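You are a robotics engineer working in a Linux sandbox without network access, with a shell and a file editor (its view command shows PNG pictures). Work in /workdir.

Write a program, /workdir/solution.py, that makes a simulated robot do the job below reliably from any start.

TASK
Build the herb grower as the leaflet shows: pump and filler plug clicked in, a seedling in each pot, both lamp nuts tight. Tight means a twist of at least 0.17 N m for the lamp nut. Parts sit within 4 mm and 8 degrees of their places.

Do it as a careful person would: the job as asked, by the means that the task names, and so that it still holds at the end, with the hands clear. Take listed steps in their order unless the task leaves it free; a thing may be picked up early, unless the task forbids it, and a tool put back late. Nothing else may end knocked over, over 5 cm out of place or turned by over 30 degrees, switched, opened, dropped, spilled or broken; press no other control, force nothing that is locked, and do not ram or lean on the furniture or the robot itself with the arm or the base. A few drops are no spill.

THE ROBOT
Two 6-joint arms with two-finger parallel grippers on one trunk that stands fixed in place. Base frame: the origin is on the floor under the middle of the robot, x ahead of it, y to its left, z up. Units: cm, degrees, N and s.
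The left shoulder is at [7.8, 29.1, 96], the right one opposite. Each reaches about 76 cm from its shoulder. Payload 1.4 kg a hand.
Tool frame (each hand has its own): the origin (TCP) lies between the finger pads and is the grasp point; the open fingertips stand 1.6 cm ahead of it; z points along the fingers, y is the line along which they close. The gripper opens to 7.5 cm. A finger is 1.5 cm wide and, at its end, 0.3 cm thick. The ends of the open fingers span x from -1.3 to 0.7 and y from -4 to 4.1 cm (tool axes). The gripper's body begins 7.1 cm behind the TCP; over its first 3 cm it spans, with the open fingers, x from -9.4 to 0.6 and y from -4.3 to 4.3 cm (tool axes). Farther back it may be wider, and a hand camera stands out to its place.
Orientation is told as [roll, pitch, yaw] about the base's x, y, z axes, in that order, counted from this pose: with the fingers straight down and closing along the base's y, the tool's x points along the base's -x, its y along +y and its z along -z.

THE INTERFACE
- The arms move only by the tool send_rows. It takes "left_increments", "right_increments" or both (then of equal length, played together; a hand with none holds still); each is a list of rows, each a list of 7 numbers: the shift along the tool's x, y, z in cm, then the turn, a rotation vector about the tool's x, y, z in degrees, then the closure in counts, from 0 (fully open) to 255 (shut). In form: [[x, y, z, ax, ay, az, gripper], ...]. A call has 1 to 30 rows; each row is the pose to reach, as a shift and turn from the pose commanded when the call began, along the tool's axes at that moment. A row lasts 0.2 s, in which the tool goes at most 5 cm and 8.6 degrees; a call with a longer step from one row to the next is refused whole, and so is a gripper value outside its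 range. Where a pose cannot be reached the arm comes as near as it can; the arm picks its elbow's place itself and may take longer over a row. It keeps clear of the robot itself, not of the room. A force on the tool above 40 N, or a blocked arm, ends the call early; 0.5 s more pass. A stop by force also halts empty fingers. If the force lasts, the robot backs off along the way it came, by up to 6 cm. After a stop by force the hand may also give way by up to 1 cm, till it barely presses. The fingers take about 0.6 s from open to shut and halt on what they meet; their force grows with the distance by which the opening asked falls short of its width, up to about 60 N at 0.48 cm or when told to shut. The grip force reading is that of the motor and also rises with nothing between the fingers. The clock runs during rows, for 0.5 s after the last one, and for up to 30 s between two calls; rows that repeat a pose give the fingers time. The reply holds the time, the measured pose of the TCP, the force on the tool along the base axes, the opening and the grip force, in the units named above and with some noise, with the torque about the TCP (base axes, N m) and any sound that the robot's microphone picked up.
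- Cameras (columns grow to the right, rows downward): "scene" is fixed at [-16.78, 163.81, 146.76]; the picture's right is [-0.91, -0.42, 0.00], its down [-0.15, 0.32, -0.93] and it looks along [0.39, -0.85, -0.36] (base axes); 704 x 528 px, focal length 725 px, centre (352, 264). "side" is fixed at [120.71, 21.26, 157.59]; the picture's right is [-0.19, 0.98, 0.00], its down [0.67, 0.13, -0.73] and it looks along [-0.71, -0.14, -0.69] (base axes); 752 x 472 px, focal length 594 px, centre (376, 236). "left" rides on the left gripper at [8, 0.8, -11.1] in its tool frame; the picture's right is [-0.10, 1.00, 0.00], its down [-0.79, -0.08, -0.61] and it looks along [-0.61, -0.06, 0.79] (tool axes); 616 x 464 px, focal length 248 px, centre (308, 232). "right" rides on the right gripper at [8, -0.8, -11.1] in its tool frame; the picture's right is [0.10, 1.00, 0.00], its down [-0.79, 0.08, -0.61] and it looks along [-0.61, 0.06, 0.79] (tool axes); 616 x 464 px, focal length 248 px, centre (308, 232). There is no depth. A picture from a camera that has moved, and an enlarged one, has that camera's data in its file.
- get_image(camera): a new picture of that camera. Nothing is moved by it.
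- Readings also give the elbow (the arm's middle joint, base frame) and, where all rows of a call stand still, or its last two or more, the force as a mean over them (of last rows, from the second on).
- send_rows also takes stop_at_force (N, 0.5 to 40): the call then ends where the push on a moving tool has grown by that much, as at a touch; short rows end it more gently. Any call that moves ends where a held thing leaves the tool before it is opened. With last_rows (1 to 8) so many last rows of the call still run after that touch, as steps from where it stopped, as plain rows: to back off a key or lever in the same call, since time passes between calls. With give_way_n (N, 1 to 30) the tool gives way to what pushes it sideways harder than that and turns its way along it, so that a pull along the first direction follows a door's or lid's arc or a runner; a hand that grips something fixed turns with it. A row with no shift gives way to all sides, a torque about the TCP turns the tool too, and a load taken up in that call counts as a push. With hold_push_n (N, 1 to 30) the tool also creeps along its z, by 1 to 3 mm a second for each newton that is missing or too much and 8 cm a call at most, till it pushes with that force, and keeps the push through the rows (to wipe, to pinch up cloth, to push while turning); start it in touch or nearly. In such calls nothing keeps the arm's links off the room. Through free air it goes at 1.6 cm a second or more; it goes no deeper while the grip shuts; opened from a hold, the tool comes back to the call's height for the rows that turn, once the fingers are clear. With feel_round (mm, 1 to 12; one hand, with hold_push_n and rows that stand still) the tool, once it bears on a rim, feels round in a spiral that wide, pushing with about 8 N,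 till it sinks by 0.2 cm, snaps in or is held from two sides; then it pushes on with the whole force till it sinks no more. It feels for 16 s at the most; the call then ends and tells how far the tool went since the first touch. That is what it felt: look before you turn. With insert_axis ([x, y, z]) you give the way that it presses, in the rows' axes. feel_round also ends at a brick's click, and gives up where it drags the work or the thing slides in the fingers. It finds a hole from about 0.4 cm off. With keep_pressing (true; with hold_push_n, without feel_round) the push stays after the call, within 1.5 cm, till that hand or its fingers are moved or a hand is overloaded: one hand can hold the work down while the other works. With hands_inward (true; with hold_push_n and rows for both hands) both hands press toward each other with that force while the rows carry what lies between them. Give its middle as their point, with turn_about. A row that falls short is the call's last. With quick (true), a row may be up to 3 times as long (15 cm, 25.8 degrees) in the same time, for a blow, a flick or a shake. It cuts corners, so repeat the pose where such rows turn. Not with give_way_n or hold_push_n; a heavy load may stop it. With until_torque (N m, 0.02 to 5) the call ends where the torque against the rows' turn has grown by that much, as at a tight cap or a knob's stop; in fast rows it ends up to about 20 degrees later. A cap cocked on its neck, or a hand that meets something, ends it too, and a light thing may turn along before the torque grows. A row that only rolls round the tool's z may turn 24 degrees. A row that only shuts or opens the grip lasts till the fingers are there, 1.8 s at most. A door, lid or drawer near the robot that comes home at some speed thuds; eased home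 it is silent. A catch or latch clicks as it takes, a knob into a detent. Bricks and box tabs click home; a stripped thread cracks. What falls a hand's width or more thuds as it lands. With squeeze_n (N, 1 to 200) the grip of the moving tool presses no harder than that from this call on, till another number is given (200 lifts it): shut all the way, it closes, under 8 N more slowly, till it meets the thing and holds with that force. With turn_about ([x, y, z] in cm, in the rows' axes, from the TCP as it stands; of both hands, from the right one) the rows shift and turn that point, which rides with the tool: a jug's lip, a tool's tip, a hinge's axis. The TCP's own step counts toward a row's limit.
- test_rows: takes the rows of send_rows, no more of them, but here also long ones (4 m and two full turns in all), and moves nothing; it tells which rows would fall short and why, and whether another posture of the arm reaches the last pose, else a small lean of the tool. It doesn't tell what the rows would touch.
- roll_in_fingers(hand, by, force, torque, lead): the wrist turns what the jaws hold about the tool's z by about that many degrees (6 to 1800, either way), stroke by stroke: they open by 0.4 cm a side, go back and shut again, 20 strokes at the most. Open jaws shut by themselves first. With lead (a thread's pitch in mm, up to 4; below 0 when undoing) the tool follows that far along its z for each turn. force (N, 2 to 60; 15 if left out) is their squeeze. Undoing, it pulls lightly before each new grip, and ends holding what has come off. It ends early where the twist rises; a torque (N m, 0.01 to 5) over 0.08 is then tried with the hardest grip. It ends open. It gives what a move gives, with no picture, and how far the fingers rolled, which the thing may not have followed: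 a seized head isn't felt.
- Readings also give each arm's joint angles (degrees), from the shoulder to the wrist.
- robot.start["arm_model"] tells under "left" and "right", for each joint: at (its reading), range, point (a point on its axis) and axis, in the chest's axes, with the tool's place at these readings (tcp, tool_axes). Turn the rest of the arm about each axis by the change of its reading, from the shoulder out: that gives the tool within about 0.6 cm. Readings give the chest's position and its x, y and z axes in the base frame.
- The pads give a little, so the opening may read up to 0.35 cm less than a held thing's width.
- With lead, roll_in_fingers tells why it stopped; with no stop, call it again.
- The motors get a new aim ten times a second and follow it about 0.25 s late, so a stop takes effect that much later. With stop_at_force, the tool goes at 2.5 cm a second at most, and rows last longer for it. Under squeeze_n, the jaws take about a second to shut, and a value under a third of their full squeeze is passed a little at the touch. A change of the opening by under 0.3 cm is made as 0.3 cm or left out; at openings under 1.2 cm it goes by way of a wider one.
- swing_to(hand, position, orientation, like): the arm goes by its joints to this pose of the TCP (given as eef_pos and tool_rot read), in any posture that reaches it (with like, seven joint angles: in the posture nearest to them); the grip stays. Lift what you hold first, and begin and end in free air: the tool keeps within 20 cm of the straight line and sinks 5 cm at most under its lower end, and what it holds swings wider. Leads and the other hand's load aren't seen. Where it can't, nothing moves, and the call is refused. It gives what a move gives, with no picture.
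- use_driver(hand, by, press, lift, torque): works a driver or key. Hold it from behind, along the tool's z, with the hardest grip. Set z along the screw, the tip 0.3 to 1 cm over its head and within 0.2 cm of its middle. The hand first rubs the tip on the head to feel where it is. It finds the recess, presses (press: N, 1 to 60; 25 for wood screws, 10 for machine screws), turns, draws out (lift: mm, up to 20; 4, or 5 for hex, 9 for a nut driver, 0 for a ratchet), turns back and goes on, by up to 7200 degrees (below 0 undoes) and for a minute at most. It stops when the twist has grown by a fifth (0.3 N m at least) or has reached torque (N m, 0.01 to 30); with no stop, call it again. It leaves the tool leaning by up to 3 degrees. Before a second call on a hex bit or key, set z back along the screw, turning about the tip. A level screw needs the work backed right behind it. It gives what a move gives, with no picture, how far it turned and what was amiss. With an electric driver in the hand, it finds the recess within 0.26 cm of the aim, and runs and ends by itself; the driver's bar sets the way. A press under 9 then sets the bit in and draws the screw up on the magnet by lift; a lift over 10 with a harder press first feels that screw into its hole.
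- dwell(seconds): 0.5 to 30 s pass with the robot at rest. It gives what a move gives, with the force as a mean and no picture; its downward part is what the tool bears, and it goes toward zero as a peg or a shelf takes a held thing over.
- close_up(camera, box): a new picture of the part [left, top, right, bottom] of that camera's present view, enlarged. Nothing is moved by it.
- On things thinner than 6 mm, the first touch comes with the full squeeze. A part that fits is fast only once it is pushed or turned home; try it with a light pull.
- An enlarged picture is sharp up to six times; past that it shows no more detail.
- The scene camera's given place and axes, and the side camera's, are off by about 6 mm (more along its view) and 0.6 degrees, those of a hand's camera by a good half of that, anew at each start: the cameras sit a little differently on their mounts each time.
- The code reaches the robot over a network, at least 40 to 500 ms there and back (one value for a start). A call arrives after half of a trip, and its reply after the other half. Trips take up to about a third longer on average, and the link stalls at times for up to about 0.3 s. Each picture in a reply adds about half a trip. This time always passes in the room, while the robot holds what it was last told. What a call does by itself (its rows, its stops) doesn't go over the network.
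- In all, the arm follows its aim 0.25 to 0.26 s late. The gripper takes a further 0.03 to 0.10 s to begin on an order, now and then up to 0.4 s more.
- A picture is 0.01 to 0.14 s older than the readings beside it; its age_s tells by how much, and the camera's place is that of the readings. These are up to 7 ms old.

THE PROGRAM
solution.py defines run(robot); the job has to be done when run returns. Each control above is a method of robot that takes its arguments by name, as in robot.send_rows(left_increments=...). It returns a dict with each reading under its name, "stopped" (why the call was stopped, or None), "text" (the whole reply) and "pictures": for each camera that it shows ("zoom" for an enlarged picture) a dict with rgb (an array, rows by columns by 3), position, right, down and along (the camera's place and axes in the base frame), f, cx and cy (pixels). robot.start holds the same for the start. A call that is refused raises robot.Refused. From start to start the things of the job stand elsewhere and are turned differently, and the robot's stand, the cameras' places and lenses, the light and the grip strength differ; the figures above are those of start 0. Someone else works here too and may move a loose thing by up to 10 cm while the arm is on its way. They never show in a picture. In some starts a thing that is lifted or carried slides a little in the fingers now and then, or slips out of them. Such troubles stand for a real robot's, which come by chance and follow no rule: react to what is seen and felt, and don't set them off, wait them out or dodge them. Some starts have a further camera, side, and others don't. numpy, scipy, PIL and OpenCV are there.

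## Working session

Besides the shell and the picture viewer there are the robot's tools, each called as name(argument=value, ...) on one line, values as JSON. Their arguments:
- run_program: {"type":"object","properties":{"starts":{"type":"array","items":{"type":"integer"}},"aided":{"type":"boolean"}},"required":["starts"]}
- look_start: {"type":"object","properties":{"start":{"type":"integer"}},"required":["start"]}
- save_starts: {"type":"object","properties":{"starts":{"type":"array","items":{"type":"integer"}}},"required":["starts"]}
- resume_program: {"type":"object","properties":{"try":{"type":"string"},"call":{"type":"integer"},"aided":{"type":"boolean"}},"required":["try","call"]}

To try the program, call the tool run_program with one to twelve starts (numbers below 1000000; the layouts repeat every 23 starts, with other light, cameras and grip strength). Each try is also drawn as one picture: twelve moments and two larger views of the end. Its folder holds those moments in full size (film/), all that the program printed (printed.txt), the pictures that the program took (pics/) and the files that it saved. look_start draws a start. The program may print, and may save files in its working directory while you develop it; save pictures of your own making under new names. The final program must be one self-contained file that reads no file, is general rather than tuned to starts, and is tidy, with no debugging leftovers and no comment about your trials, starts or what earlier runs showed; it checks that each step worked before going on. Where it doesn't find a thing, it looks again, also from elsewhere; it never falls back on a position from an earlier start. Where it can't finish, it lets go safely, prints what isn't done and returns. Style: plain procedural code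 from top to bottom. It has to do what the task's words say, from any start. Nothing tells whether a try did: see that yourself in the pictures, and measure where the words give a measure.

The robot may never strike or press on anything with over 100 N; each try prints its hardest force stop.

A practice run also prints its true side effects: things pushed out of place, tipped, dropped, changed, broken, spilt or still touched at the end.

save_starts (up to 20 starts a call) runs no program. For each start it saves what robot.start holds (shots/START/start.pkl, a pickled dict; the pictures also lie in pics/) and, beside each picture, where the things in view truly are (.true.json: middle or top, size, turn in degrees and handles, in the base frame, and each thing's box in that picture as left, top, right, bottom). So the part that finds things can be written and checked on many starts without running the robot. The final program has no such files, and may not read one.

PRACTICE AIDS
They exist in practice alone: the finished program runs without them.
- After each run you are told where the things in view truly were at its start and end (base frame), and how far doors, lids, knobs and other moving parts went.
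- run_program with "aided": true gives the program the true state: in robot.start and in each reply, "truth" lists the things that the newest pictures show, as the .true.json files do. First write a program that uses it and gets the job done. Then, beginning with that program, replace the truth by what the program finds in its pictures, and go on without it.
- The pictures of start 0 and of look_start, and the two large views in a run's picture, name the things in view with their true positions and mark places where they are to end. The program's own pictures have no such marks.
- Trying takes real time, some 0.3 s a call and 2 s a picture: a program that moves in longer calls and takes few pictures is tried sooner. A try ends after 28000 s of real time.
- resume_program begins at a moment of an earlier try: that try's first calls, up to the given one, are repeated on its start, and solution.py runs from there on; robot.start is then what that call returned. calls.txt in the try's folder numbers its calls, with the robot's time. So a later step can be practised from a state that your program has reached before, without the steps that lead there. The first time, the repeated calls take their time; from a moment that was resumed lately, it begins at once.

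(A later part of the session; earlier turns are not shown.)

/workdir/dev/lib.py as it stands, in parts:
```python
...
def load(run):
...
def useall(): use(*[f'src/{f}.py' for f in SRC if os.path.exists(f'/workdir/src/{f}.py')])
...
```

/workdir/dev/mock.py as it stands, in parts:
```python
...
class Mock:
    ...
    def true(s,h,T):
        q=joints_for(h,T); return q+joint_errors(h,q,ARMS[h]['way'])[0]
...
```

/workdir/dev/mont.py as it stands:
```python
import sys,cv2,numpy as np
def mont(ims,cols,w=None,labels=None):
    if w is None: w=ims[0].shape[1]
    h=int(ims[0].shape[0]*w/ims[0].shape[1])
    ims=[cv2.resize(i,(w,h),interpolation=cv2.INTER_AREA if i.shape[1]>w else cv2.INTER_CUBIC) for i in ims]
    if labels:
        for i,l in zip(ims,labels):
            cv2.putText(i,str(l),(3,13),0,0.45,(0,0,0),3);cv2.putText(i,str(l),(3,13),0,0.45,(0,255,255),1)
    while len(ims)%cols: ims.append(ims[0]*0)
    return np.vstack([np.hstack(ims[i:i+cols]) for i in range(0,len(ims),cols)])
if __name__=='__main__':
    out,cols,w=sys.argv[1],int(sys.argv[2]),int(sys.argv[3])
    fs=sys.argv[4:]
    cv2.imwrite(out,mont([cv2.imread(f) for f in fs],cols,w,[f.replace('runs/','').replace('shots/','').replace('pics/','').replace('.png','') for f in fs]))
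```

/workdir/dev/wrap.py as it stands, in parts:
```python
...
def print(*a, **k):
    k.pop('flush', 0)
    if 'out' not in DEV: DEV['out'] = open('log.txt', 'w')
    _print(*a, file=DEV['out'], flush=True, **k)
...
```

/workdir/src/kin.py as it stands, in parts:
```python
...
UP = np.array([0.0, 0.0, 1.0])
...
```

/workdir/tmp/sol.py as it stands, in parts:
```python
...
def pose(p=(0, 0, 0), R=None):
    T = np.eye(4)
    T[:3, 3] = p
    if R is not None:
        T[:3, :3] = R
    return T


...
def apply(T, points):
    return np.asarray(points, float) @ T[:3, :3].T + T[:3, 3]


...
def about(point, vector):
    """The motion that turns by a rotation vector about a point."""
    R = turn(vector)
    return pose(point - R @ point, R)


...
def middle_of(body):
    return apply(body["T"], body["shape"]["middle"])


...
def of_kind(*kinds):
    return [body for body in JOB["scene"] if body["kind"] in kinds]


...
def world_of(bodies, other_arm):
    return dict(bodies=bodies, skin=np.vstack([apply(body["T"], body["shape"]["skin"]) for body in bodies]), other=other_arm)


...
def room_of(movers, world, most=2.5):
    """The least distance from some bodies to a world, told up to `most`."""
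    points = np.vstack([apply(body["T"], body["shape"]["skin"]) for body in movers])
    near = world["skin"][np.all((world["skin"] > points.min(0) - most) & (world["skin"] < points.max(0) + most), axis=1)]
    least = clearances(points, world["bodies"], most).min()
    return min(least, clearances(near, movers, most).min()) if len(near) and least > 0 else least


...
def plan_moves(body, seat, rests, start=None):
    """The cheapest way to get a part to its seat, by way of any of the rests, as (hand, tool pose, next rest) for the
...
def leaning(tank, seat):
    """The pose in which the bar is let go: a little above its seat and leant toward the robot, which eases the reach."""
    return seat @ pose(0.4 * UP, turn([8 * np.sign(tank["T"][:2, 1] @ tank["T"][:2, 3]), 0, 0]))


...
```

```bash
cd /workdir && cat dev/wrap.py dev/lib.py dev/sub.py src/parts.py src/hand.py; ls dev runs
```

```text
import pickle, time, sys, os, traceback
np.set_printoptions(precision=2, suppress=True, linewidth=200)
DEV = dict(log=[], n=0, t0=time.time())
def _strip(r):
    return {**{k: v for k, v in r.items() if k != 'arm_model'}, 'pictures': {c: {k: v for k, v in p.items() if k != 'rgb'} for c, p in r['pictures'].items()}}
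class _Proxy:
    def __init__(s, robot): s.r = robot; s.start = robot.start; s.Refused = robot.Refused
    def __getattr__(s, name):
        def f(**kw):
            try: r = getattr(s.r, name)(**kw)
            except s.Refused as e:
                print('REFUSED', name, e); raise
            DEV['n'] += 1; pickle.dump((name, kw, _strip(r)), DEV['log']); DEV['log'].flush()
            if r.get('truth'): DEV['truth'] = r['truth']
            if r.get('stopped'): print('    STOP', r['stopped'])
            extra = [l for l in r['text'].split('\n') if not l.startswith(('stopped', 'time', 'left_', 'right_', 'chest', 'taken', 'left joints', 'right joints', 'truth'))]
            if any(extra) and name == 'send_rows': print('    #%d' % DEV['n'], ' | '.join(extra)[:260])
            return r
        return f
def say(*a): print('[%d %.0fs]' % (DEV['n'], JOB['reply']['time']), *[round(float(x), 2) if isinstance(x, float) else x for x in a], flush=True)
def keep(tag=''):
    if not DEV.get('replay'): pickle.dump(({k: v for k, v in JOB.items() if k not in ('robot', 'reply', 'views')}, ARMS), open('state_%d.pkl' % DEV['n'], 'wb'))
    say('kept', tag)
def restore(robot, run, n):
    import glob
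    J, A = pickle.load(open('/workdir/runs/%s/state_%d.pkl' % (run, n), 'rb'))
    JOB.clear(); JOB.update(J, robot=robot); ARMS.update(A); note(robot.start); DEV['n'] = n
    for b in of_kind(*COUNTS): b['shape'] = SHAPES[b['kind']]
    for l in JOB['lenses'].values(): l['gain'] = np.float32(l['gain'])
    for a in ARMS.values(): a.setdefault('aim', a['T']); a.setdefault('lead', np.zeros(6))
def shot(views, lines, tag=''):
    ims = []
    for v in views:
        im = np.uint8(255 * np.clip((v['smooth'] * v['gain'])[..., ::-1] / 255, 0, 1) ** 0.7).copy()
        for l in lines:
            if l['view'] is v:
                for q, g in zip(project(v, apply(l['body']['T'], l['local']))[0], l['off'] < 2): cv2.circle(im, (int(q[0] * 16), int(q[1] * 16)), 14, (255, 255, 0) if g else (0, 0, 255), -1, cv2.LINE_AA, 4)
        im = cv2.resize(im, (616, 464)); cv2.putText(im, '%d %s %s' % (DEV['n'], v['camera'], tag), (4, 20), 0, 0.7, (0, 255, 255), 2); ims.append(im)
    if ims: cv2.imwrite('f%04d.jpg' % DEV['n'], np.hstack(ims))
NAMES = {'grower tank': 'tank', 'pot deck': 'deck', 'grow pot': 'pot', 'seedling plug': 'seedling', 'lamp post': 'post', 'lamp bar': 'bar', 'water pump': 'pump', 'filler plug': 'plug', 'lamp nut': 'nut'}
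def dump_route(hand, goal):
    pickle.dump(({k: v for k, v in JOB.items() if k not in ('robot', 'reply')}, ARMS, hand, goal), open('route_%d.pkl' % DEV['n'], 'wb'))
def resumed(robot):
    if 'RESUME' in globals(): restore(robot, *RESUME); globals().update(begin=lambda r: 0, get_to_know=lambda: 0)
def final_truth():
    if DEV.get('truth'):
        for c in HANDS:
            take(c)
            for t in DEV['truth']: DEV.setdefault('all', {})[t['name'], tuple(t['centre'])] = t
        T = [t for t in DEV['all'].values() if t['name'] == 'grower tank'][0]; F = inv(pose(np.array(T['centre']) - 3 * UP, turn(T['yaw'] * UP)))
        print('FINAL', *['%s %s %s |' % (NAMES.get(t['name']), apply(F, t['centre']).round(1), t['tilt']) for k, t in sorted(DEV['all'].items())])
def truly(b, truth=None):
    c = middle_of(b); L = [t for t in truth or DEV.get('truth') or [] if NAMES.get(t['name']) == b['kind']]
    if not L: return ''
    t = min(L, key=lambda t: np.linalg.norm(c - t['centre']))
    return 'err %s tilt %.1f/%s' % (c - t['centre'], angle(b['T'][:3, 2], UP), t['tilt'])
_print = print
def print(*a, **k):
    k.pop('flush', 0)
    if 'out' not in DEV: DEV['out'] = open('log.txt', 'w')
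    _print(*a, file=DEV['out'], flush=True, **k)
_run = run
def run(robot):
    DEV.update(log=open('calls.pkl', 'wb'), n=0, t0=time.time(), truth=robot.start.get('truth'))
    pickle.dump(robot.start, DEV['log'])
    try: _run(_Proxy(robot))
    except Exception: print(traceback.format_exc()); _print(traceback.format_exc()[-700:])
    finally:
        _print('real %.0f s, cpu %.0f s, %d MB' % (time.time() - DEV['t0'], time.process_time(), __import__('resource').getrusage(0).ru_maxrss / 1024))
import sys,json,glob,pickle,os
sys.path.insert(0,'/workdir/src'); sys.path.insert(0,'/workdir/dev')
from kin import *
from mont import mont
np.set_printoptions(precision=2,suppress=True,linewidth=200)
def load(run):
    run=glob.glob(f'/workdir/runs/{run:03d}_*')[0] if isinstance(run,int) else run
    L=pickle.load(open(run+'/log.pkl','rb'))
    fs=[f for f in sorted(glob.glob(run+'/pics/*.png')) if not os.path.basename(f).startswith('000')]
    P=[l for l in L if l['pics']]
    assert len(fs)==len(P),(len(fs),len(P))
    out=[]
    for f,l in zip(fs,P):
        p=dict(list(l['pics'].values())[0]); p['file']=f; p['cam']=l['kw']['camera']; p['read']=l['read']; p['truth']=l['truth']; p['n']=l['n'];p['cmd']=l['cmd']
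        p['C']=pose(p['position'],Rotation.from_matrix(np.array([p['right'],p['down'],p['along']]).T).as_matrix())
        out.append(p)
    return L,out
def proj(p,X,C=None):
    c=apply(inv(p['C'] if C is None else C),X)
    return np.stack([p['f']*c[...,0]/c[...,2]+p['cx']-0.5,p['f']*c[...,1]/c[...,2]+p['cy']-0.5],-1)
def rectify(p,T,ur,vr,s=20,C=None,gamma=1,grid=1,im=None):
    u,v=np.meshgrid(np.arange(ur[0],ur[1],1/s),np.arange(vr[0],vr[1],1/s))
    uv=proj(p,apply(T,np.stack([u,v,u*0],-1)),C).astype(np.float32)
    if im is None: im=cv2.imread(p['file'])
    o=cv2.remap(im,uv[...,0],uv[...,1],cv2.INTER_CUBIC)
    o=(255*(o/255.)**gamma).astype(np.uint8)
    g=o.copy()
    if grid:
      for a in np.arange(np.ceil(ur[0]/grid)*grid,ur[1],grid):
        x=int(round((a-ur[0])*s)); cv2.line(g,(x,0),(x,9999),(0,0,255) if abs(a)<1e-6 else (255,255,0),1); cv2.putText(o,'%g'%a,(x+1,10),0,0.33,(0,0,255),1)
      for a in np.arange(np.ceil(vr[0]/grid)*grid,vr[1],grid):
        y=int(round((a-vr[0])*s)); cv2.line(g,(0,y),(9999,y),(0,0,255) if abs(a)<1e-6 else (255,255,0),1); cv2.putText(o,'%g'%a,(1,y-1),0,0.33,(0,0,255),1)
    return cv2.addWeighted(o,0.72,g,0.28,0)
def use(*fs):
    import __main__
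    for f in fs: exec(compile(open('/workdir/'+f).read(),f,'exec'),__main__.__dict__)
def toview(p,eye=None):
    return dict(lab=cv2.cvtColor(cv2.GaussianBlur(cv2.imread(p['file']),(0,0),0.7),cv2.COLOR_BGR2Lab),f=p['f'],centre=np.array([p['cx'],p['cy']])-0.5,eye=eye or dict(T=p['C'].copy(),doubt=(1,1)),arms=[],p=p)
def draw(view,lines,s=1,project=None):
    import __main__
    im=cv2.resize(cv2.cvtColor(view['lab'],cv2.COLOR_Lab2BGR),None,fx=s,fy=s,interpolation=cv2.INTER_CUBIC)
    for l in lines:
        if l['view'] is view:
            px=(__main__.project(view,apply(l['body']['T'],l['local']))[0]+0.5)*s-0.5
            for q,g in zip(px,l.get('good',np.ones(len(px)))): cv2.circle(im,(int(q[0]*16),int(q[1]*16)),10,(255,255,0) if g else (0,0,255),-1,cv2.LINE_AA,4)
    return im
import time
SRC=['kin','geo','hand','parts','arms','see','fit','calib','survey','ground','find','plan','skills','seat','job']
def useall(): use(*[f'src/{f}.py' for f in SRC if os.path.exists(f'/workdir/src/{f}.py')])
def calls(run):
    if os.path.exists(run+'/log.pkl'): return pickle.load(open(run+'/log.pkl','rb'))
    f=open(run+'/calls.pkl','rb'); L=[]
    try:
        while 1: L.append(pickle.load(f))
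    except Exception: return L[0],L[1:]
class Done(Exception): pass
class Replay:
    class Refused(Exception): pass
    def __init__(s,run):
        s.run=run; s.start,s.log=calls(run); s.i=0; s.k=0
        s.fs=[f for f in sorted(glob.glob(run+'/pics/*.png')) if not os.path.basename(f).startswith('000_')]
    def __getattr__(s,name):
        def f(**kw):
            if s.i>=len(s.log): raise Done('end of log')
            n,k,r=s.log[s.i]; s.i+=1
            if n!=name or k.get('camera')!=kw.get('camera'): raise Done(f'diverged at {s.i}: {n} vs {name}')
            r=dict(r,pictures={c:dict(p) for c,p in r['pictures'].items()})
            for p in r['pictures'].values(): p['rgb']=cv2.imread(s.fs[s.k])[...,::-1].copy(); s.k+=1
            return r
        return f
def loadcal(s):
    import __main__ as m
    V,F,X,J,A,truth=pickle.load(open(f'/workdir/tmp/cal{s}.pkl','rb')); m.JOB.clear(); m.JOB.update(J); m.ARMS.update(A)
    B=m.robot_bodies('left')+m.robot_bodies('right')
    for v in V+F: v['arms']=[dict(b,T=T) for b,T in zip(B,v['arms'])]
    return V,F,X,truth

def overlay(view,bodies,scene=None,s=1):
    import __main__ as m
    im=cv2.resize(view['rgb'][...,::-1].copy(),None,fx=s,fy=s,interpolation=cv2.INTER_CUBIC)
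    for b in bodies:
        l=m.outline(b,view,scene or bodies)
        if l:
            for q in (l['pixels']+0.5)*s-0.5: cv2.circle(im,(int(q[0]*16),int(q[1]*16)),10,(255,255,0),-1,cv2.LINE_AA,4)
    return im
NAMES={'grower tank':'tank','pot deck':'deck','grow pot':'pot','seedling plug':'seedling','lamp post':'post','lamp bar':'bar','water pump':'pump','filler plug':'plug','lamp nut':'nut'}
def tcentre(b):
    return apply(b['T'],[0,0,3.35] if b['kind']=='seedling' else b['shape']['middle'])
def compare(scene,truth):
    tank=[b for b in scene if b['kind']=='tank'][0]; tt=[t for t in truth if t['name']=='grower tank'][0]
    off=np.array(tt['centre'])-tcentre(tank); pairs=[]
    for t in truth:
        c=[b for b in scene if b['kind']==NAMES.get(t['name'])]
        b=min(c,key=lambda b:np.linalg.norm(tcentre(b)+off-t['centre'])) if c else None
        if b is None or np.linalg.norm(tcentre(b)+off-t['centre'])>3: print('  MISSING',t['name'],t['centre'],t['tilt']); continue
        tilt=angle(b['T'][:3,2],UP)
        if abs(tilt-t['tilt'])>12: print('  TILT',t['name'],t['centre'],t['tilt'],round(tilt))
        pairs.append((b,t))
    return pairs
def sub(f,*pairs):
    s=open(f).read()
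    for a,b in pairs:
        assert s.count(a)==1,(f,s.count(a),a)
        s=s.replace(a,b)
    open(f,'w').write(s)


# ---------------------------------------------------------------- the kit

SOCKETS = (-15.2, 15.2)
POT_HOLES = (-10.6, -5.2, 5.2, 10.6)

SHAPES = dict(
    tank=shape(solid(block(13.87, 4.96, 0, 6.0, bevel=0.25), WHITE, [hollow(block(13.62, 4.72, 0.4, 6.0), True)]),
               *[solid(block(1.24, 1.24, 0, 5.55, x=x), WHITE, [hollow(block(0.76, 0.76, 2.4, 5.55, x=x), True)])
                 for x in SOCKETS],
               solid(lathe((1.77, 0.4), (1.77, 1.33)), GREEN, [hollow(lathe((1.45, 0.4), (1.45, 1.33)))])),
    deck=shape(solid(block(13.9, 5.0, 0.7, 1.03), GREEN, [hollow(lathe((1.94, 0.7), (1.94, 1.03), x=x)) for x in POT_HOLES]),
               solid(block(13.4, 4.5, 0, 0.7), GREEN, [hollow(block(13.2, 4.3, 0, 0.7))]),
               solid(lathe((1.49, 1.03), (1.49, 3.07)), GREEN, [hollow(lathe((1.0, 1.03), (1.0, 3.07)))])),
    bar=shape(solid(block(16.8, 1.9, 0, 1.28), WHITE, [hollow(lathe((0.41, 0), (0.41, 1.28), x=x)) for x in SOCKETS]),
              solid(block(10.95, 0.78, 1.28, 1.55), GREEN)),
    post=shape(solid(block(0.69, 0.69, 0, 14.95, bevel=0.06), METAL), solid(lathe((0.29, 14.95), (0.29, 17.0), (0.17, 17.15)), METAL)),
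    pot=shape(solid(lathe((1.35, 0), (1.83, 3.18)), BLACK, [hollow(lathe((1.2, 0.3), (1.65, 3.18)), True)]),
              solid(lathe((2.29, 3.18), (2.29, 4.28)), BLACK, [hollow(lathe((1.7, 3.18), (1.7, 4.28)))])),
    pump=shape(solid(lathe((1.39, 0), (1.39, 2.4)), BLACK), solid(lathe((1.22, 2.4), (1.22, 3.95)), BLACK),
               solid(lathe((0.38, 3.95), (0.38, 4.47)), BLUE)),
    seedling=shape(solid(lathe((0.95, 0), (1.47, 2.8), (1.49, 4.8)), BROWN), solid(block(0.1, 0.1, 4.8, 6.7), GREEN, (), False)),
    plug=shape(solid(lathe((0.88, 0), (0.88, 0.6)), BLUE), solid(lathe((1.45, 0.6), (1.45, 1.8)), BLUE)),
    nut=shape(solid(lathe((1.19, 0), (1.24, 0.15), (1.24, 1.05), (1.19, 1.2)), GREEN, [hollow(lathe((0.32, 0), (0.32, 1.2)))])))

COUNTS = dict(tank=1, deck=1, bar=1, post=2, pot=4, pump=1, seedling=4, plug=1, nut=2)

# The tilts at which each part can rest, and the height over the table at which it is looked for.
RESTS = dict(tank=(0,), deck=(0,), bar=(0,), post=(90,), pot=(0, 75, 180), pump=(0, 92), seedling=(0, 80),
             plug=(0, 45, 90, 180), nut=(0, 90))
HEIGHTS = dict(tank=6.3, deck=1.9, bar=2.0, post=2.4, pot=2.8, pump=1.9, seedling=2.0, plug=1.6, nut=1.2)


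# ---------------------------------------------------------------- the shape of an arm

def finger(side):
    """One finger, from cross-sections given as (z, x from, x to, thickness); its pad lies in y = 0."""
    def through(*sections):
        return solid([(x, side * y, z) for z, x0, x1, thick in sections for x in (x0, x1) for y in (0, thick)], BLACK)
    return shape(through((1.55, -0.7, 0.4, 0.25), (0.8, -1.25, 0.7, 0.35), (-1.3, -2.65, 0.75, 0.65)),
                 through((-1.3, -2.65, 0.75, 0.65), (-5.1, -5.8, 0.9, 2.2)),
                 through((-4.0, -5.0, 0.8, 1.7), (-5.2, -9.9, 0.9, 2.2), (-7.0, -9.9, 0.9, 2.2)))


def palm(side):
    lens = pose([8.0, 0.76 * side, -11.1], turn([0, 0, 5.6 * side]) @ turn([0, -37.7, 0]))
    return shape(solid(block(5.15, 4.3, -8.3, -6.3, x=-4.3), BLACK),
                 solid(block(1.2, 1.6, -10.5, -8.3, x=-8.3), BLACK),
                 solid(block(3.0, 3.0, -19.8, -8.3, x=-4.4, bevel=1.75), BLACK),
                 solid(block(4.7, 0.6, -12.6, -11.5, x=3.3, y=0.5 * side), BLACK),
                 solid(apply(lens, block(1.2, 1.2, -2.7, -0.2)), BLACK))


FINGERS = {side: finger(side) for side in (-1, 1)}
PALMS = {hand: palm(SIDE[hand]) for hand in HANDS}
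PALM_CORNERS = [(x, y, -6.3) for x in (-9.45, 0.85) for y in (-4.3, 4.3)] + [(9.1, 0, -10.6), (10.6, 0, -12.5)]
WRIST_SHAPE = shape(solid(block(3.3, 3.6, -3.3, 4.4), BLACK), solid(block(3.5, 3.0, 3.0, 10.5, x=-6.8), BLACK))
FOREARM_SHAPE = shape(solid(block(3.5, 3.3, -4.0, 2.0, x=-2.5) + block(3.0, 3.3, 23.0, 25.0), WHITE))
UPPER_ARM_SHAPE = shape(solid(block(3.8, 4.2, -4.0, 30.0), WHITE))
TRUNK = shape(solid(block(12, 42, 78, 86, x=4), BLACK), solid(block(8, 8, 0, 78, x=2), BLACK))


def hand_bodies(hand, T, width):
    return [dict(kind="hand", shape=PALMS[hand], T=T)] + \
           [dict(kind="hand", shape=FINGERS[side], T=T @ pose([0, side * width / 2, 0])) for side in (-1, 1)]


def arm_bodies(hand, q, width):
    T, places, axes = chain(hand, q)
    bodies = hand_bodies(hand, T, width)
    for i, link in enumerate((UPPER_ARM_SHAPE, FOREARM_SHAPE, WRIST_SHAPE)):
        z = unit(places[i + 2] - places[i + 1])
        x = np.array([axes[1, 1] * z[2], -axes[1, 0] * z[2], axes[1, 0] * z[1] - axes[1, 1] * z[0]])
        bodies.append(dict(kind="arm", shape=link, T=pose(places[i + 1], np.array([x, axes[1], z]).T)))
    return bodies
dev:
barreach.py
build.sh
design.py
dims.py
dims2.py
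e1.py
e2.py
e3.py
e4.py
e5.py
expbase.py
fitj.py
fm.py
free.py
gt.py
lib.py
mock.py
mont.py
pba.py
pba2.py
pba3.py
pm.py
s1.py
s2.py
s3.py
sfm.py
shapes0.py
show.sh
sub.py
survey.py
t1.py
t10.py
t11.py
t12.py
t13.py
t14.py
t15.py
t16.py
t17.py
t18.py
t19.py
t2.py
t20.py
t21.py
t22.py
t23.py
t24.py
t25.py
t26.py
t27.py
t3.py
t4.py
t5.py
t6.py
t7.py
t8.py
t9.py
tcal.py
track.py
truths.py
tsweep.py
wrap.py
x1.py
x2.py
x3.py
y1.py
y2.py

runs:
003_start1
004_start0
005_start0
006_start0
007_start0
007_start1
007_start2
007_start3
008_start0
009_start0
010_start2
011_start0
011_start12
011_start14
011_start16
011_start17
011_start19
011_start20
011_start21
011_start3
011_start4
011_start5
011_start8
012_start16
012_start17
012_start3
012_start4
013_start0
013_start12
013_start3
013_start5
014_start0
015_start0
016_start0
017_start0
018_start0
019_start0
020_start0
021_start0
022_start0
023_start0
024_start0
025_start0
026_start0
027_start0
028_start0
029_start0
030_start0
031_start0
032_start0
032_start1
032_start10
032_start11
032_start2
032_start3
032_start4
032_start5
032_start6
032_start7
032_start8
032_start9
033_start10
034_start4
035_start10
036_start10
037_start10
038_start0
038_start1
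038_start10
038_start11
038_start12
038_start2
038_start3
038_start5
038_start6
038_start7
038_start8
038_start9
039_start0
040_start0
041_start0
042_start0
043_start0
044_start0
045_start0
046_start0
047_start2
mock0
mock4
mock5
```

```bash
cd /workdir && cat src/kin.py && cat dev/y2.py && grep -E "TROUBLE|take |looked|site|draw|pulled|END|FINAL|STOP" runs/038_start3/log.txt | tail -30
```

```text
import contextlib
import itertools
import math
import cv2
import numpy as np
from scipy import ndimage, sparse
from scipy.linalg import block_diag
from scipy.sparse.csgraph import connected_components
from scipy.spatial import ConvexHull, KDTree
from scipy.spatial.transform import Rotation

# ---------------------------------------------------------------- poses

UP = np.array([0.0, 0.0, 1.0])


def unit(v):
    v = np.asarray(v, float)
    return v / (np.linalg.norm(v, axis=-1, keepdims=True) + 1e-12)


def turn(vector):
    """Rotation matrix of a rotation vector in degrees."""
    return cv2.Rodrigues(np.radians(np.asarray(vector, float)))[0]


def turn_of(R):
    """Rotation vector, in degrees, of a rotation matrix."""
    return Rotation.from_matrix(R[:3, :3]).as_rotvec(degrees=True)


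def pose(p=(0, 0, 0), R=None):
    T = np.eye(4)
    T[:3, 3] = p
    if R is not None:
        T[:3, :3] = R
    return T


def inv(T):
    return pose(-T[:3, :3].T @ T[:3, 3], T[:3, :3].T)


def apply(T, points):
    return np.asarray(points, float) @ T[:3, :3].T + T[:3, 3]


def shifted(T, by):
    return pose(T[:3, 3] + np.asarray(by, float), T[:3, :3])


def about(point, vector):
    """The motion that turns by a rotation vector about a point."""
    R = turn(vector)
    return pose(point - R @ point, R)


def between(A, B, s):
    return pose(A[:3, 3] * (1 - s) + B[:3, 3] * s, A[:3, :3] @ turn(s * turn_of(A[:3, :3].T @ B[:3, :3])))


def gap(A, B):
    """Distance and angle from one pose to another."""
    cosine = (np.sum(A[:3, :3] * B[:3, :3]) - 1) / 2
    return float(np.linalg.norm(A[:3, 3] - B[:3, 3])), math.degrees(math.acos(max(-1.0, min(1.0, cosine))))


def angle(a, b):
    return math.degrees(math.acos(max(-1.0, min(1.0, float(unit(a) @ unit(b))))))


# ---------------------------------------------------------------- the arms

HANDS = ("left", "right")
SIDE = {"left": 1.0, "right": -1.0}
ARM_BASE = {"left": np.array([6.0, 30.0, 96.0]), "right": np.array([6.0, -30.0, 96.0])}
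SHOULDER_OUT, UPPER_ARM, FOREARM, ELBOW_ZERO, WRIST, HAND, CRANK = 2.0, 26.4, 25.224, 13.76, 7.4, 16.63, 4.4
JOINT_LOW = np.array([-140.0, -88.0, 18.0, -88.0, -88.0, -118.0])
JOINT_HIGH = np.array([140.0, 118.0, 175.0, 88.0, 88.0, 118.0])
FINGERS_DOWN = np.diag([-1.0, 1.0, -1.0])


def tool_turn(heading, tilt=0.0, lean=0.0):
    """Fingers down, then leant about the heading, tilted toward it, with the camera on the side away from it."""
    return turn([0, 0, heading]) @ turn([lean, 0, 0]) @ turn([0, -tilt, 0]) @ FINGERS_DOWN


def joints_read(hand, reply):
    q = reply[hand + "_joint angles"]
    s = SIDE[hand]
    return np.array([-s * q[0], q[1], q[3], q[4], s * (q[5] - 90), s * q[6]])


def pose_read(hand, reply):
    R = Rotation.from_euler("xyz", reply[hand + "_tool_rot"], degrees=True).as_matrix() @ FINGERS_DOWN
    return pose(reply[hand + "_eef_pos"], R)


def chain(hand, q):
    """The tool's pose, and a point on each joint's axis with that axis."""
    a = np.radians(q)
    out = np.array([math.cos(a[0]), math.sin(a[0]), 0.0])
    across = np.array([-out[1], out[0], 0.0])
    slopes = (a[1], a[1] + a[2] - math.radians(ELBOW_ZERO), a[1] + a[2] + a[3])
    upper, fore, link = [out * math.sin(s) + UP * math.cos(s) for s in slopes]
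    shoulder = ARM_BASE[hand] + SHOULDER_OUT * out
    elbow = shoulder + UPPER_ARM * upper
    wrist = elbow + FOREARM * fore
    knuckle = wrist + WRIST * link
    ahead = -out * math.cos(slopes[2]) + UP * math.sin(slopes[2])
    z = link * math.cos(a[4]) + across * math.sin(a[4])
    side = across * math.cos(a[4]) - link * math.sin(a[4])
    x = -ahead * math.cos(a[5]) - side * math.sin(a[5])
    y = side * math.cos(a[5]) - ahead * math.sin(a[5])
    T = pose(knuckle + HAND * z + CRANK * x, np.array([x, y, z]).T)
    return T, np.array([ARM_BASE[hand], shoulder, elbow, wrist, knuckle, knuckle]), np.array([UP, across, across, across, ahead, -z])


def joints_for(hand, T):
    """Joint angles that give a tool pose, or each of many. They are not numbers where it is out of reach."""
    x, z = T[..., :3, 0].T, T[..., :3, 2].T
    k = (T[..., :3, 3] - ARM_BASE[hand]).T - HAND * z - CRANK * x
    azimuth = np.arctan2(k[1], k[0])
    c, s = np.cos(azimuth), np.sin(azimuth)
    slope = np.arctan2(z[0] * c + z[1] * s, z[2]) % (2 * math.pi)
    swing = np.arcsin((z[1] * c - z[0] * s) * 0.999999)
    r, h = np.hypot(k[0], k[1]) - SHOULDER_OUT - WRIST * np.sin(slope), k[2] - WRIST * np.cos(slope)
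    cosine = (r * r + h * h - UPPER_ARM ** 2 - FOREARM ** 2) / (2 * UPPER_ARM * FOREARM)
    bend = np.arccos(np.where(np.abs(cosine) < 1, cosine, np.nan))
    lift = np.arctan2(r, h) - np.arctan2(FOREARM * np.sin(bend), UPPER_ARM + FOREARM * np.cos(bend))
    x_out, x_across = x[0] * c + x[1] * s, x[1] * c - x[0] * s
    x_ahead = -x_out * np.cos(slope) + x[2] * np.sin(slope)
    x_side = x_across * np.cos(swing) - (x_out * np.sin(slope) + x[2] * np.cos(slope)) * np.sin(swing)
    elbow = bend + math.radians(ELBOW_ZERO)
    return np.degrees([azimuth, lift, elbow, slope - lift - elbow, swing, np.arctan2(-x_side, -x_ahead)]).T


def leeway(q):
    """How far each joint is from the nearer end of its range."""
    return np.nan_to_num(np.minimum(q - JOINT_LOW, JOINT_HIGH - q), nan=-99)
def raw(hand, counts, n=1, **kw):
    r = JOB['robot'].send_rows(**{hand + '_increments': [[0] * 6 + [counts]] * n}, **kw)
    _print('%.1f' % r['time'], 'asked %.2f' % (7.5 - counts / 34.3), kw, r[hand + '_grip_width'], r[hand + '_grip_force'], r[hand + '_eef_pos'], r['stopped'])
def run(robot):
    JOB['robot'] = robot
    n = len(os.listdir('/workdir/tmp/cnt')); open('/workdir/tmp/cnt/%d' % n, 'w')
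    c = (189, 255, 162)[n]
    raw('left', c, squeeze_n=5); raw('left', c, squeeze_n=5)
    robot.close_up(camera='left', box=[228, 130, 428, 280])
[365 610s] take post right 29.16 [ 50.12 -47.17  74.54] tilt 89 tool [ 0.09  0.05 -1.  ] rest False
[451 752s] TROUBLE the post doesn't go into its seat
[531 884s] TROUBLE the post doesn't go into its seat
[544 906s] site [ 43.27 -28.52  75.02] 20.72 20.72
[544 906s] site [ 60.96 -47.1   74.45] 23.86 23.86
[544 906s] take post right 28.75 [ 54.44 -47.14  74.54] tilt 90 tool [ 0.14  0.11 -0.98] rest False
[574 960s] site [ 43.27 -28.52  75.02] 20.72 20.72
[574 960s] site [ 60.96 -47.1   74.45] 23.86 23.86
[574 960s] take post right 53.12 [ 65.63 -34.    76.26] tilt 90 tool [ 0.64 -0.   -0.77] rest [46.96 13.22 75.44]
[589 996s] take post left 26.53 [48.99 21.2  75.43] tilt 90 tool [-0.11 -0.41 -0.9 ] rest False
   draw 73.8 right [ 74.25 -19.98  76.51  71.65 -19.99  76.51] [ 0.56  0.32 -0.77] [ 0.   -0.   -4.94] [  8.  82.  33.  27.  14. 107.]
[623 1062s] pulled [-0.22  0.11 -0.42  0.12  2.81  0.1 ] [ 1.8 -1.2  2.9]
[626 1065s] TROUBLE the bar can't be drawn nearer
Trouble with the bar: the bar can't be drawn nearer
[626 1065s] TROUBLE the bar can't be drawn nearer
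Trouble with the bar: the bar can't be drawn nearer
[626 1065s] TROUBLE the bar can't be drawn nearer
Trouble with the bar: the bar can't be drawn nearer
[626 1065s] TROUBLE the bar can't be drawn nearer
Trouble with the bar: the bar can't be drawn nearer
[626 1065s] TROUBLE the bar can't be drawn nearer
Trouble with the bar: the bar can't be drawn nearer
[626 1065s] TROUBLE the bar can't be drawn nearer
Trouble with the bar: the bar can't be drawn nearer
[626 1065s] TROUBLE the bar can't be drawn nearer
Trouble with the bar: the bar can't be drawn nearer
[626 1065s] TROUBLE the bar can't be drawn nearer
Trouble with the bar: the bar can't be drawn nearer
[627 1098s] END 2
FINAL plug [0.1 0.  8.7] 0 | pot [10.7  0.   5.3] 0 | pot [5.3 0.  5.3] 0 | pot [-5.1  0.   5.3] 0 | pot [-10.5   0.1   5.3] 0 | tank [0. 0. 3.] 0 | bar [ 7.6 13.7  0.8] 0 | nut [ 31.  -13.8   0.2] 30 | post [15.1 -0.1 11. ] 0 | post [-15.2   0.   11. ] 0 | deck [0.1 0.  6.8] 0 | seedling [-10.6   0.    6.9] 0 | seedling [10.8  0.1  6.9] 0 | seedling [5.3 0.1 6.9] 0 | seedling [-5.   0.1  6.9] 0 | pump [0. 0. 3.] 0 |
```

```bash
cd /workdir && python - <<'E'
import json,glob,numpy as np
for s in range(23):
    T={}
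    for f in glob.glob(f'shots/{s}/pics/*.true.json'):
        d=json.load(open(f))
        L=d if isinstance(d,list) else d.get('things',d)
        for t in L:
            T[t['name'],tuple(t['centre'])]=t
    out=[]
    for k,t in sorted(T.items()):
        if t['name'] in('grower tank','lamp bar','pot deck','lamp post'): out.append('%s %s y%s'%(t['name'].split()[1],t['centre'][:2],t['yaw']))
    print(s,' | '.join(out))
E
```

```text
0 tank [52.0, 12.5] y-90.0 | bar [66.8, 5.0] y-90.0 | post [60.6, -24.0] y-90.0 | post [60.6, -17.5] y-90.0 | deck [64.5, 39.5] y-90.0
1 tank [52.0, 7.5] y-90.0 | bar [66.8, 0.0] y-90.0 | post [60.6, -29.0] y-90.0 | post [60.6, -22.5] y-90.0 | deck [64.5, 34.5] y-90.0
2 tank [52.0, 7.5] y-90.0 | bar [66.8, 0.0] y-90.0 | post [60.6, -29.0] y-90.0 | post [60.6, -22.5] y-90.0 | deck [64.5, 34.5] y-90.0
3 tank [57.0, 2.5] y-90.0 | bar [71.8, -5.0] y-90.0 | post [65.6, -34.0] y-90.0 | post [65.6, -27.5] y-90.0 | deck [69.5, 29.5] y-90.0
4 tank [52.0, 7.5] y-90.0 | bar [66.8, 0.0] y-90.0 | post [60.6, -29.0] y-90.0 | post [60.6, -22.5] y-90.0 | deck [64.5, 34.5] y-90.0
5 tank [35.0, 45.6] y-45.0 | bar [50.8, 50.8] y-45.0 | post [62.3, 30.5] y-45.0 | post [66.9, 25.9] y-45.0 | deck [24.7, 73.5] y-45.0
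6 tank [51.9, 2.3] y-89.0 | bar [66.8, 0.0] y-90.0 | post [60.6, -29.0] y-90.0 | post [60.6, -22.5] y-90.0 | deck [64.5, 34.5] y-90.0
7 tank [52.0, 17.5] y-90.0 | bar [66.8, 10.0] y-90.0 | post [60.6, -19.0] y-90.0 | post [60.6, -12.5] y-90.0 | deck [64.5, 44.5] y-90.0
8 tank [52.0, 17.5] y-90.0 | bar [66.8, 10.0] y-90.0 | post [60.6, -19.0] y-90.0 | post [60.6, -12.5] y-90.0 | deck [64.5, 44.5] y-90.0
9 tank [52.0, 17.5] y-90.0 | bar [66.8, 10.0] y-90.0 | post [60.6, -19.0] y-90.0 | post [60.6, -12.5] y-90.0 | deck [64.5, 44.5] y-90.0
10 tank [52.0, 12.5] y-90.0 | bar [66.8, 5.0] y-90.0 | post [60.6, -24.0] y-90.0 | post [60.6, -17.5] y-90.0 | deck [64.5, 39.5] y-90.0
11 tank [52.0, 7.5] y-90.0 | bar [66.8, 0.0] y-90.0 | post [60.6, -29.0] y-90.0 | post [60.6, -22.5] y-90.0 | deck [64.5, 34.5] y-90.0
12 tank [52.0, 7.5] y-90.0 | bar [66.8, 0.0] y-90.0 | post [60.6, -29.0] y-90.0 | post [60.6, -22.5] y-90.0 | deck [64.5, 34.5] y-90.0
13 tank [52.0, 12.5] y-90.0 | bar [66.8, 5.0] y-90.0 | post [60.6, -24.0] y-90.0 | post [60.6, -17.5] y-90.0 | deck [64.5, 39.5] y-90.0
14 tank [52.0, 7.5] y-90.0 | bar [66.8, 0.0] y-90.0 | post [60.6, -29.0] y-90.0 | post [60.6, -22.5] y-90.0 | deck [64.5, 34.5] y-90.0
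15 tank [52.0, 7.5] y-90.0 | bar [66.8, 0.0] y-90.0 | post [60.6, -29.0] y-90.0 | post [60.6, -22.5] y-90.0 | deck [64.5, 34.5] y-90.0
16 tank [52.0, 17.5] y-90.0 | bar [66.8, 10.0] y-90.0 | post [60.6, -19.0] y-90.0 | post [60.6, -12.5] y-90.0 | deck [64.5, 44.5] y-90.0
17 tank [52.0, 7.5] y-90.0 | bar [66.8, 0.0] y-90.0 | post [60.6, -29.0] y-90.0 | post [60.6, -22.5] y-90.0 | deck [64.5, 34.5] y-90.0
18 tank [52.0, 12.5] y-90.0 | bar [66.8, 5.0] y-90.0 | post [60.6, -24.0] y-90.0 | post [60.6, -17.5] y-90.0 | deck [64.5, 39.5] y-90.0
19 tank [52.0, 7.5] y-90.0 | bar [66.8, 0.0] y-90.0 | post [60.6, -29.0] y-90.0 | post [60.6, -22.5] y-90.0 | deck [64.5, 34.5] y-90.0
20 tank [52.0, 2.5] y-90.0 | bar [66.8, -5.0] y-90.0 | post [60.6, -34.0] y-90.0 | post [60.6, -27.5] y-90.0 | deck [64.5, 29.5] y-90.0
21 tank [47.0, 42.5] y-90.0 | bar [61.8, 35.0] y-90.0 | post [55.6, 6.0] y-90.0 | post [55.6, 12.5] y-90.0 | deck [59.5, 69.5] y-90.0
22 tank [52.0, 7.5] y-90.0 | bar [66.8, 0.0] y-90.0 | post [60.6, -29.0] y-90.0 | post [60.6, -22.5] y-90.0 | deck [64.5, 34.5] y-90.0
```

```bash
cd /workdir && cat > dev/t28.py <<'E'
from lib import *
useall()
def say(*a): print(*a)
def truly(*a): return ''
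J,A=pickle.load(open(sys.argv[1],'rb')); JOB.update(J); ARMS.update(A)
for b in JOB['scene']: print(b['kind'], middle_of(b), end=' | ')
print()
bar=of_kind('bar')[0]; tank=of_kind('tank')[0]
seat=tank['T']@leaning(tank,pose([0,0,17.35]))
T=bar['T']; far=np.sign(T[:2,1]@T[:2,3])
others = world_of([body for body in JOB["scene"] if body["kind"] not in ("table", "mat", "bar", "nut")], [])
for x in (-14.5,0,14.5):
  for pull in range(0,11):
    drawn = T @ (about(np.array([-0.6 * x, 0, 0]), -np.degrees(far * pull / (1.6 * x)) * UP) if x else pose([0, -far * pull, 0]))
    t=time.time(); plan=plan_moves(bar,seat,[],drawn); p0=plan_moves(bar,drawn,[],drawn)
    print(x,pull,apply(drawn,[x,0,0]),'room %.2f'%room_of([dict(bar,T=drawn)],others), plan and (plan[0],plan[1][:3,3],round(plan[3],1)), '|', p0 and (p0[0],p0[1][:3,3],p0[1][:3,2],round(p0[3],1)),'%.1fs'%(time.time()-t))
E
OMP_NUM_THREADS=1 python dev/t28.py runs/038_start3/state_615.pkl; ls shots/3/pics
```

```text
trunk [ 4.  0. 43.] | table [66.44  2.53 72.35] | board [91.81  3.29 88.27] | mat [60.    2.4  73.25] | rack [ 50.7 -26.7  75. ] | stick [ 60.   -30.6   74.65] | stick [ 69.6  -27.9   74.65] | tank [56.94  2.41 77.93] | deck [56.97  2.41 81.76] | bar [71.79 -4.99 75.54] | plug [56.98  2.42 83.6 ] | nut [ 43.27 -28.52  75.02] | nut [ 60.96 -47.1   74.45] | pot [57.05 13.01 80.2 ] | pot [56.95  7.65 80.21] | pot [56.97 -8.23 80.23] | pot [56.96 -2.83 80.22] | pump [56.94  2.41 77.93] | seedling [57.03 13.01 81.74] | seedling [57.08 -2.81 81.76] | seedling [57.09 -8.26 81.77] | seedling [57.05  7.54 81.75] | post [57.07 17.64 85.88] | post [ 57.02 -12.66  85.92] | 
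-14.5 0 [ 71.82 -19.49  74.77] room 0.50 None | None 0.0s
-14.5 1 [ 70.82 -19.47  74.77] room 0.53 None | None 0.0s
-14.5 2 [ 69.82 -19.41  74.77] room 0.56 None | None 0.0s
-14.5 3 [ 68.83 -19.31  74.77] room 0.47 None | None 0.0s
-14.5 4 [ 67.84 -19.16  74.77] room 0.53 None | None 0.0s
-14.5 5 [ 66.86 -18.97  74.77] room 0.91 None | None 0.0s
-14.5 6 [ 65.88 -18.73  74.77] room 1.06 None | None 0.0s
-14.5 7 [ 64.92 -18.46  74.77] room 1.05 None | None 0.1s
-14.5 8 [ 63.97 -18.14  74.77] room 0.92 ('right', array([ 64.26, -17.33,  76.35]), np.float64(52.9)) | ('right', array([ 64.26, -17.33,  76.35]), array([ 0.24,  0.67, -0.71]), np.float64(54.3)) 0.4s
-14.5 9 [ 63.04 -17.79  74.77] room 0.76 ('right', array([ 63.36, -16.99,  76.35]), np.float64(52.7)) | ('right', array([ 63.36, -16.99,  76.35]), array([ 0.27,  0.66, -0.71]), np.float64(53.7)) 0.5s
-14.5 10 [ 62.12 -17.39  74.77] room 0.51 ('right', array([ 62.48, -16.6 ,  76.35]), np.float64(55.0)) | ('right', array([ 62.48, -16.6 ,  76.35]), array([ 0.29,  0.64, -0.71]), np.float64(58.4)) 0.5s
0 0 [71.79 -4.99 74.77] room 0.50 None | None 0.0s
0 1 [70.79 -5.   74.77] room 0.50 None | None 0.0s
0 2 [69.79 -5.   74.77] room 0.50 None | None 0.0s
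0 3 [68.79 -5.   74.77] room 0.50 None | None 0.0s
0 4 [67.79 -5.   74.77] room 0.50 None | None 0.0s
0 5 [66.79 -5.   74.77] room 0.50 None | None 0.0s
0 6 [65.79 -5.   74.77] room 1.42 None | None 0.0s
0 7 [64.79 -5.01 74.77] room 0.97 None | None 0.0s
0 8 [63.79 -5.01 74.77] room -0.03 None | None 0.0s
0 9 [62.79 -5.01 74.77] room -0.45 None | None 0.0s
0 10 [61.79 -5.01 74.77] room -0.01 None | None 0.0s
14.5 0 [71.76  9.51 74.77] room 0.50 None | None 0.0s
14.5 1 [70.76  9.48 74.77] room 0.42 None | None 0.0s
14.5 2 [69.76  9.42 74.77] room 0.59 None | None 0.0s
14.5 3 [68.77  9.31 74.77] room 0.94 None | None 0.0s
14.5 4 [67.78  9.16 74.77] room 1.20 None | None 0.0s
14.5 5 [66.8   8.96 74.77] room 1.46 None | None 0.0s
14.5 6 [65.83  8.72 74.77] room 1.40 None | None 0.0s
14.5 7 [64.87  8.45 74.77] room 0.48 None | None 0.0s
14.5 8 [63.92  8.13 74.77] room -0.04 None | None 0.1s
14.5 9 [62.99  7.77 74.77] room -0.15 None | None 0.1s
14.5 10 [62.07  7.37 74.77] room -0.09 None | None 0.1s
000_left.json
000_left.png
000_left.true.json
000_right.json
000_right.png
000_right.true.json
000_scene.json
000_scene.png
000_scene.true.json
000_side.json
000_side.png
000_side.true.json
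```

```bash
cd /workdir && ls runs/038_start3/pics | tail -8; ls runs/038_start3/f06*.jpg
```

```text
668_zoom.json
668_zoom.png
677_right.json
677_right.png
679_left.json
679_left.png
680_right.json
680_right.png
runs/038_start3/f0603.jpg
runs/038_start3/f0607.jpg
runs/038_start3/f0615.jpg
runs/038_start3/f0618.jpg
runs/038_start3/f0626.jpg
```

```bash
cd /workdir && cat dev/y1.py; cat runs/047_start2/printed.txt | head -60; cat runs/046_start0/printed.txt | head -70; cat dev/t26.py
```

```text
def raw(hand, counts, n=1, **kw):
    r = JOB['robot'].send_rows(**{hand + '_increments': [[0] * 6 + [counts]] * n}, **kw)
    print('%.1f' % r['time'], 'asked %.2f' % (7.5 - counts / 34.3), kw, r[hand + '_grip_width'], r[hand + '_grip_force'], r[hand + '_eef_pos'])
def seed_exp():
    for w in (2.85, 2.8, 2.75, 2.7):
        raw('left', counts_for(w), squeeze_n=5); raw('left', counts_for(w), squeeze_n=5); raw('left', 104, squeeze_n=200)
    JOB['robot'].get_image(camera='left')
    for _ in range(3):
        raw('left', 255, squeeze_n=5); raw('left', 255, squeeze_n=5); raw('left', 104, squeeze_n=200)
    JOB['robot'].get_image(camera='left')
    raw('left', 189, squeeze_n=5); raw('left', 189, squeeze_n=5)
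    JOB['robot'].get_image(camera='left')
def nut_exp():
    hand = 'left'; arm = ARMS[hand]; nut = arm['load']; seat = pose(16.23 * UP)
    post = max(of_kind('post'), key=lambda b: b['T'][1, 3])
    offer(hand, seat, post)
    mouth = seat[:3, 3] + DEPTHS["nut"] * UP
    first, last = arc_of(hand, apply(post["T"], mouth + 1.2 * UP), arm["grasp"]); say(first, last)
    def at(h, aside=0, head=first): return pose(apply(post["T"], mouth) + aside + h * UP, turn(head * UP)) @ inv(arm["grasp"])
    def rel():
        measure(hand, np.vstack([apply(post["T"], mouth), arm["T"][:3, 3]]), post)
        t = {k: min((t for t in DEV['truth'] if NAMES.get(t['name']) == k), key=lambda t: math.dist(t['centre'], arm['T'][:3, 3]), default=None) for k in ('nut', 'post')}
        say('REL est', nut['T'][:3, 3] - apply(post["T"], mouth), 'true', np.subtract(t['nut']['centre'], t['post']['centre']) - 9.15 * UP, 'post', t['post']['centre'])
    def tr(tag):
        take(hand, np.array([nut['T'][:3, 3]]))
        t = {k: min((t for t in DEV['truth'] if NAMES.get(t['name']) == k), key=lambda t: math.dist(t['centre'], arm['T'][:3, 3]), default=dict(centre=[51.7, 22.8, 85.9])) for k in ('nut', 'post')}
        say('TR', tag, 'est', nut['T'][:3, 3] - apply(post["T"], mouth), 'true', np.subtract(t['nut']['centre'], t['post']['centre']) - 9.15 * UP, 'post', t['post']['centre'], 'lag', joints_for(hand, arm['command']) - joints_for(hand, arm['read']), arm['force'])
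    go(hand, *path_through(hand, [at(1.6)]))
    for k in range(2):
        for _ in range(2): arm["lead"] += np.clip(dip(hand, [at(h) for h in [1.6, 1.2, 0.9, 0.7, 0.55, 0.4]]), -1, 1) * [1, 1, 0, 1, 1, 1]
        rel(); tr('free')
        for aside in (np.array([-.43, .25, 0]), 0):
            for H in ([1.2, 0.8, 0.5, 0.25], [1.2, 0.8, 0.5, 0.25, 0.05, -0.1, -0.25], [1.2, 0.8, 0.5, 0.25, 0.05, -0.1, -0.25, -0.5, -0.8]):
                dip(hand, [at(h, aside) for h in H]); tr('%s %s' % (aside, H[-1]))
    for head, aside, mm, push in ((first, (0, 0), 4, 5), (first, (.2, 0), 4, 5), (first - 60, (0, .25), 4, 5), (first - 60, (-.2, 0), 4, 3), (first - 60, (0, -.25), 6, 8), (first, (0, .25), 6, 3)):
        aside = np.r_[aside, 0]
        glide(hand, at(1.6, aside, head))
        for _ in range(2): arm["lead"] += np.clip(dip(hand, [at(h, aside, head) for h in [1.6, 1.2, 0.9, 0.7, 0.55, 0.4, 0.3]]), -1, 1) * [1, 1, 0, 1, 1, 1]
        rel()
        dip(hand, [at(h, aside, head) for h in [1.2, 0.8, 0.5, 0.25, 0.05, -0.1, -0.2]])
        tr('landed')
        r = ask('send_rows', **{hand + '_increments': [[0] * 6 + [arm['counts']]] * 5}, feel_round=mm, hold_push_n=push, insert_axis=(-arm['T'][2, :3]).tolist())
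        say('FELT', head, aside, mm, push, nut['T'][:3, 3] - apply(post["T"], mouth), arm['force'])
        tr('felt'); anchor(hand); tr('anchored')
        lift(hand, 1.6)
def run(robot):
    if robot.start['time'] < 600: JOB['robot'] = robot; seed_exp()
    else: restore(robot, '032_start4', 525); nut_exp()
91 255 1 4.87>4.40/21.5(1.8) 4.84>4.46/1.8(1.1) 4.87>4.43/5.0(1.9) 4.84>4.43/5.6(1.9) 4.80>4.46/1.5(1.2) 4.84>4.43/5.7(1.8) 4.84>4.43/5.2(1.9) 4.80>4.43/1.0(1.1) 4.84>4.43/5.5(2.0) 4.80>4.43/2.1(1.1)
93 255 1 4.74>4.43/5.8(1.7) 4.71>4.43/1.0(1.2) 4.74>4.43/6.1(1.6) 4.71>4.37/19.6(1.4) 4.80>4.43/5.5(1.9) 4.71>4.43/5.3(1.7) 4.71>4.43/1.1(1.2) 4.74>4.43/5.7(1.9) 4.71>4.43/1.1(1.1) 4.74>4.40/5.5(1.8)
60 134 10 5.80>4.40/11.4(2.7) 5.70>4.40/11.2(1.8) 5.70>4.40/10.4(2.1) 5.70>4.40/10.5(1.8) 5.70>4.40/11.2(2.0) 5.58>4.37/11.6(2.2) 5.58>4.37/11.7(2.3) 5.58>4.37/11.3(2.4) 5.77>4.40/6.6(2.0) 5.80>4.37/11.6(2.5)
60 134 20 5.77>4.37/15.9(1.9) 5.77>4.37/16.2(2.0) 5.67>4.37/16.8(1.9) 5.67>4.37/16.2(1.8) 5.67>4.37/16.5(1.9) 5.67>4.37/16.2(1.9) 5.55>4.37/16.8(1.8) 5.55>4.37/16.1(1.7) 5.55>4.37/16.6(1.7) 5.77>4.37/17.0(1.9)
91 255 1 4.87>4.37/20.9(1.2) 4.77>4.40/5.7(1.9) 4.80>4.37/21.7(1.2) 4.77>4.40/5.4(1.9) 4.80>4.40/5.9(1.8) 4.80>4.37/21.6(1.2) 4.77>4.40/5.6(1.9) 4.80>4.37/5.6(2.2) 4.80>4.40/1.1(1.1) 4.80>4.37/21.8(1.2)
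149 255 2 3.06>2.70/5.9(1.5) 3.12>2.79/4.6(0.9) 3.09>2.82/2.4(1.0) 3.12>2.79/4.1(1.0) 3.09>2.82/2.6(1.0) 3.12>2.79/3.8(0.9) 3.09>2.76/4.5(1.0) 3.15>2.82/3.1(1.0) 3.12>2.85/1.1(0.9) 3.15>2.79/3.5(1.0) 3.09>2.76/4.5(0.8) 3.06>2.76/5.5(0.9) 3.15>2.82/3.6(1.0) 3.12>2.79/4.5(1.0) 3.09>2.76/5.3(0.9) 3.15>2.82/2.7(1.0) 3.12>2.79/4.0(1.0) 3.09>2.82/2.7(0.9) 3.12>2.79/3.9(1.0) 3.09>2.76/5.0(1.0) 3.15>2.67/11.3(1.0) 3.18>2.82/3.1(1.0) 3.12>2.79/3.9(1.0) 3.09>2.76/5.2(1.0) 3.18>2.82/2.8(1.0) 3.12>2.79/4.1(1.0) 3.09>2.76/5.1(1.0) 3.06>2.76/5.6(1.0) 3.15>2.67/11.5(1.0) 3.09>2.76/5.2(1.0)
from lib import *
useall()
import re
for run in sys.argv[2:]:
    s,L=calls('runs/'+run); log=open('runs/%s/log.txt'%run).read().split('\n')
    kind=sys.argv[1]; out=[]
    for i,l in enumerate(log):
        if 'kept holding '+kind in l:
            n=int(l[1:].split()[0]); J,A=pickle.load(open('runs/%s/state_%d.pkl'%(run,n),'rb'))
            JOB.clear(); JOB.update(J); ARMS.update(A); hand=[h for h in HANDS if ARMS[h]['load']][0]
            m=[int(x[1:].split()[0]) for x in log[i:i+14] if 'slip?' in x]; f=[int(x[1:].split()[0]) for x in log[i:i+14] if ' fingers ' in x and x[0]=='[']
            if not m or not f: continue
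            note([c[2] for c in L[:m[-1]] if "left_joint angles" in c[2]][-1]); tips=lambda: apply(ARMS[hand]['T'],TIP+[0,0,PAD])[:,2].min()
            name={'seedling':'seedling plug','pot':'grow pot'}[kind]
            t=min([t for k in (1,2) for t in L[m[-1]-k][2].get('truth') or [] if t['name']==name],key=lambda t:math.dist(t['centre'],ARMS[hand]['T'][:3,3]))
            a=tips()-t['centre'][2]+SHAPES[kind]['middle'][2]
            note(L[f[0]-2][2]); out.append('%.2f>%.2f/%.2f'%(apply(inv(ARMS[hand]['grasp']),TIP+[0,0,PAD])[:,2].min(),a,tips()-(82.34 if kind=='seedling' else 81.23)))
    print(run,*out)
```

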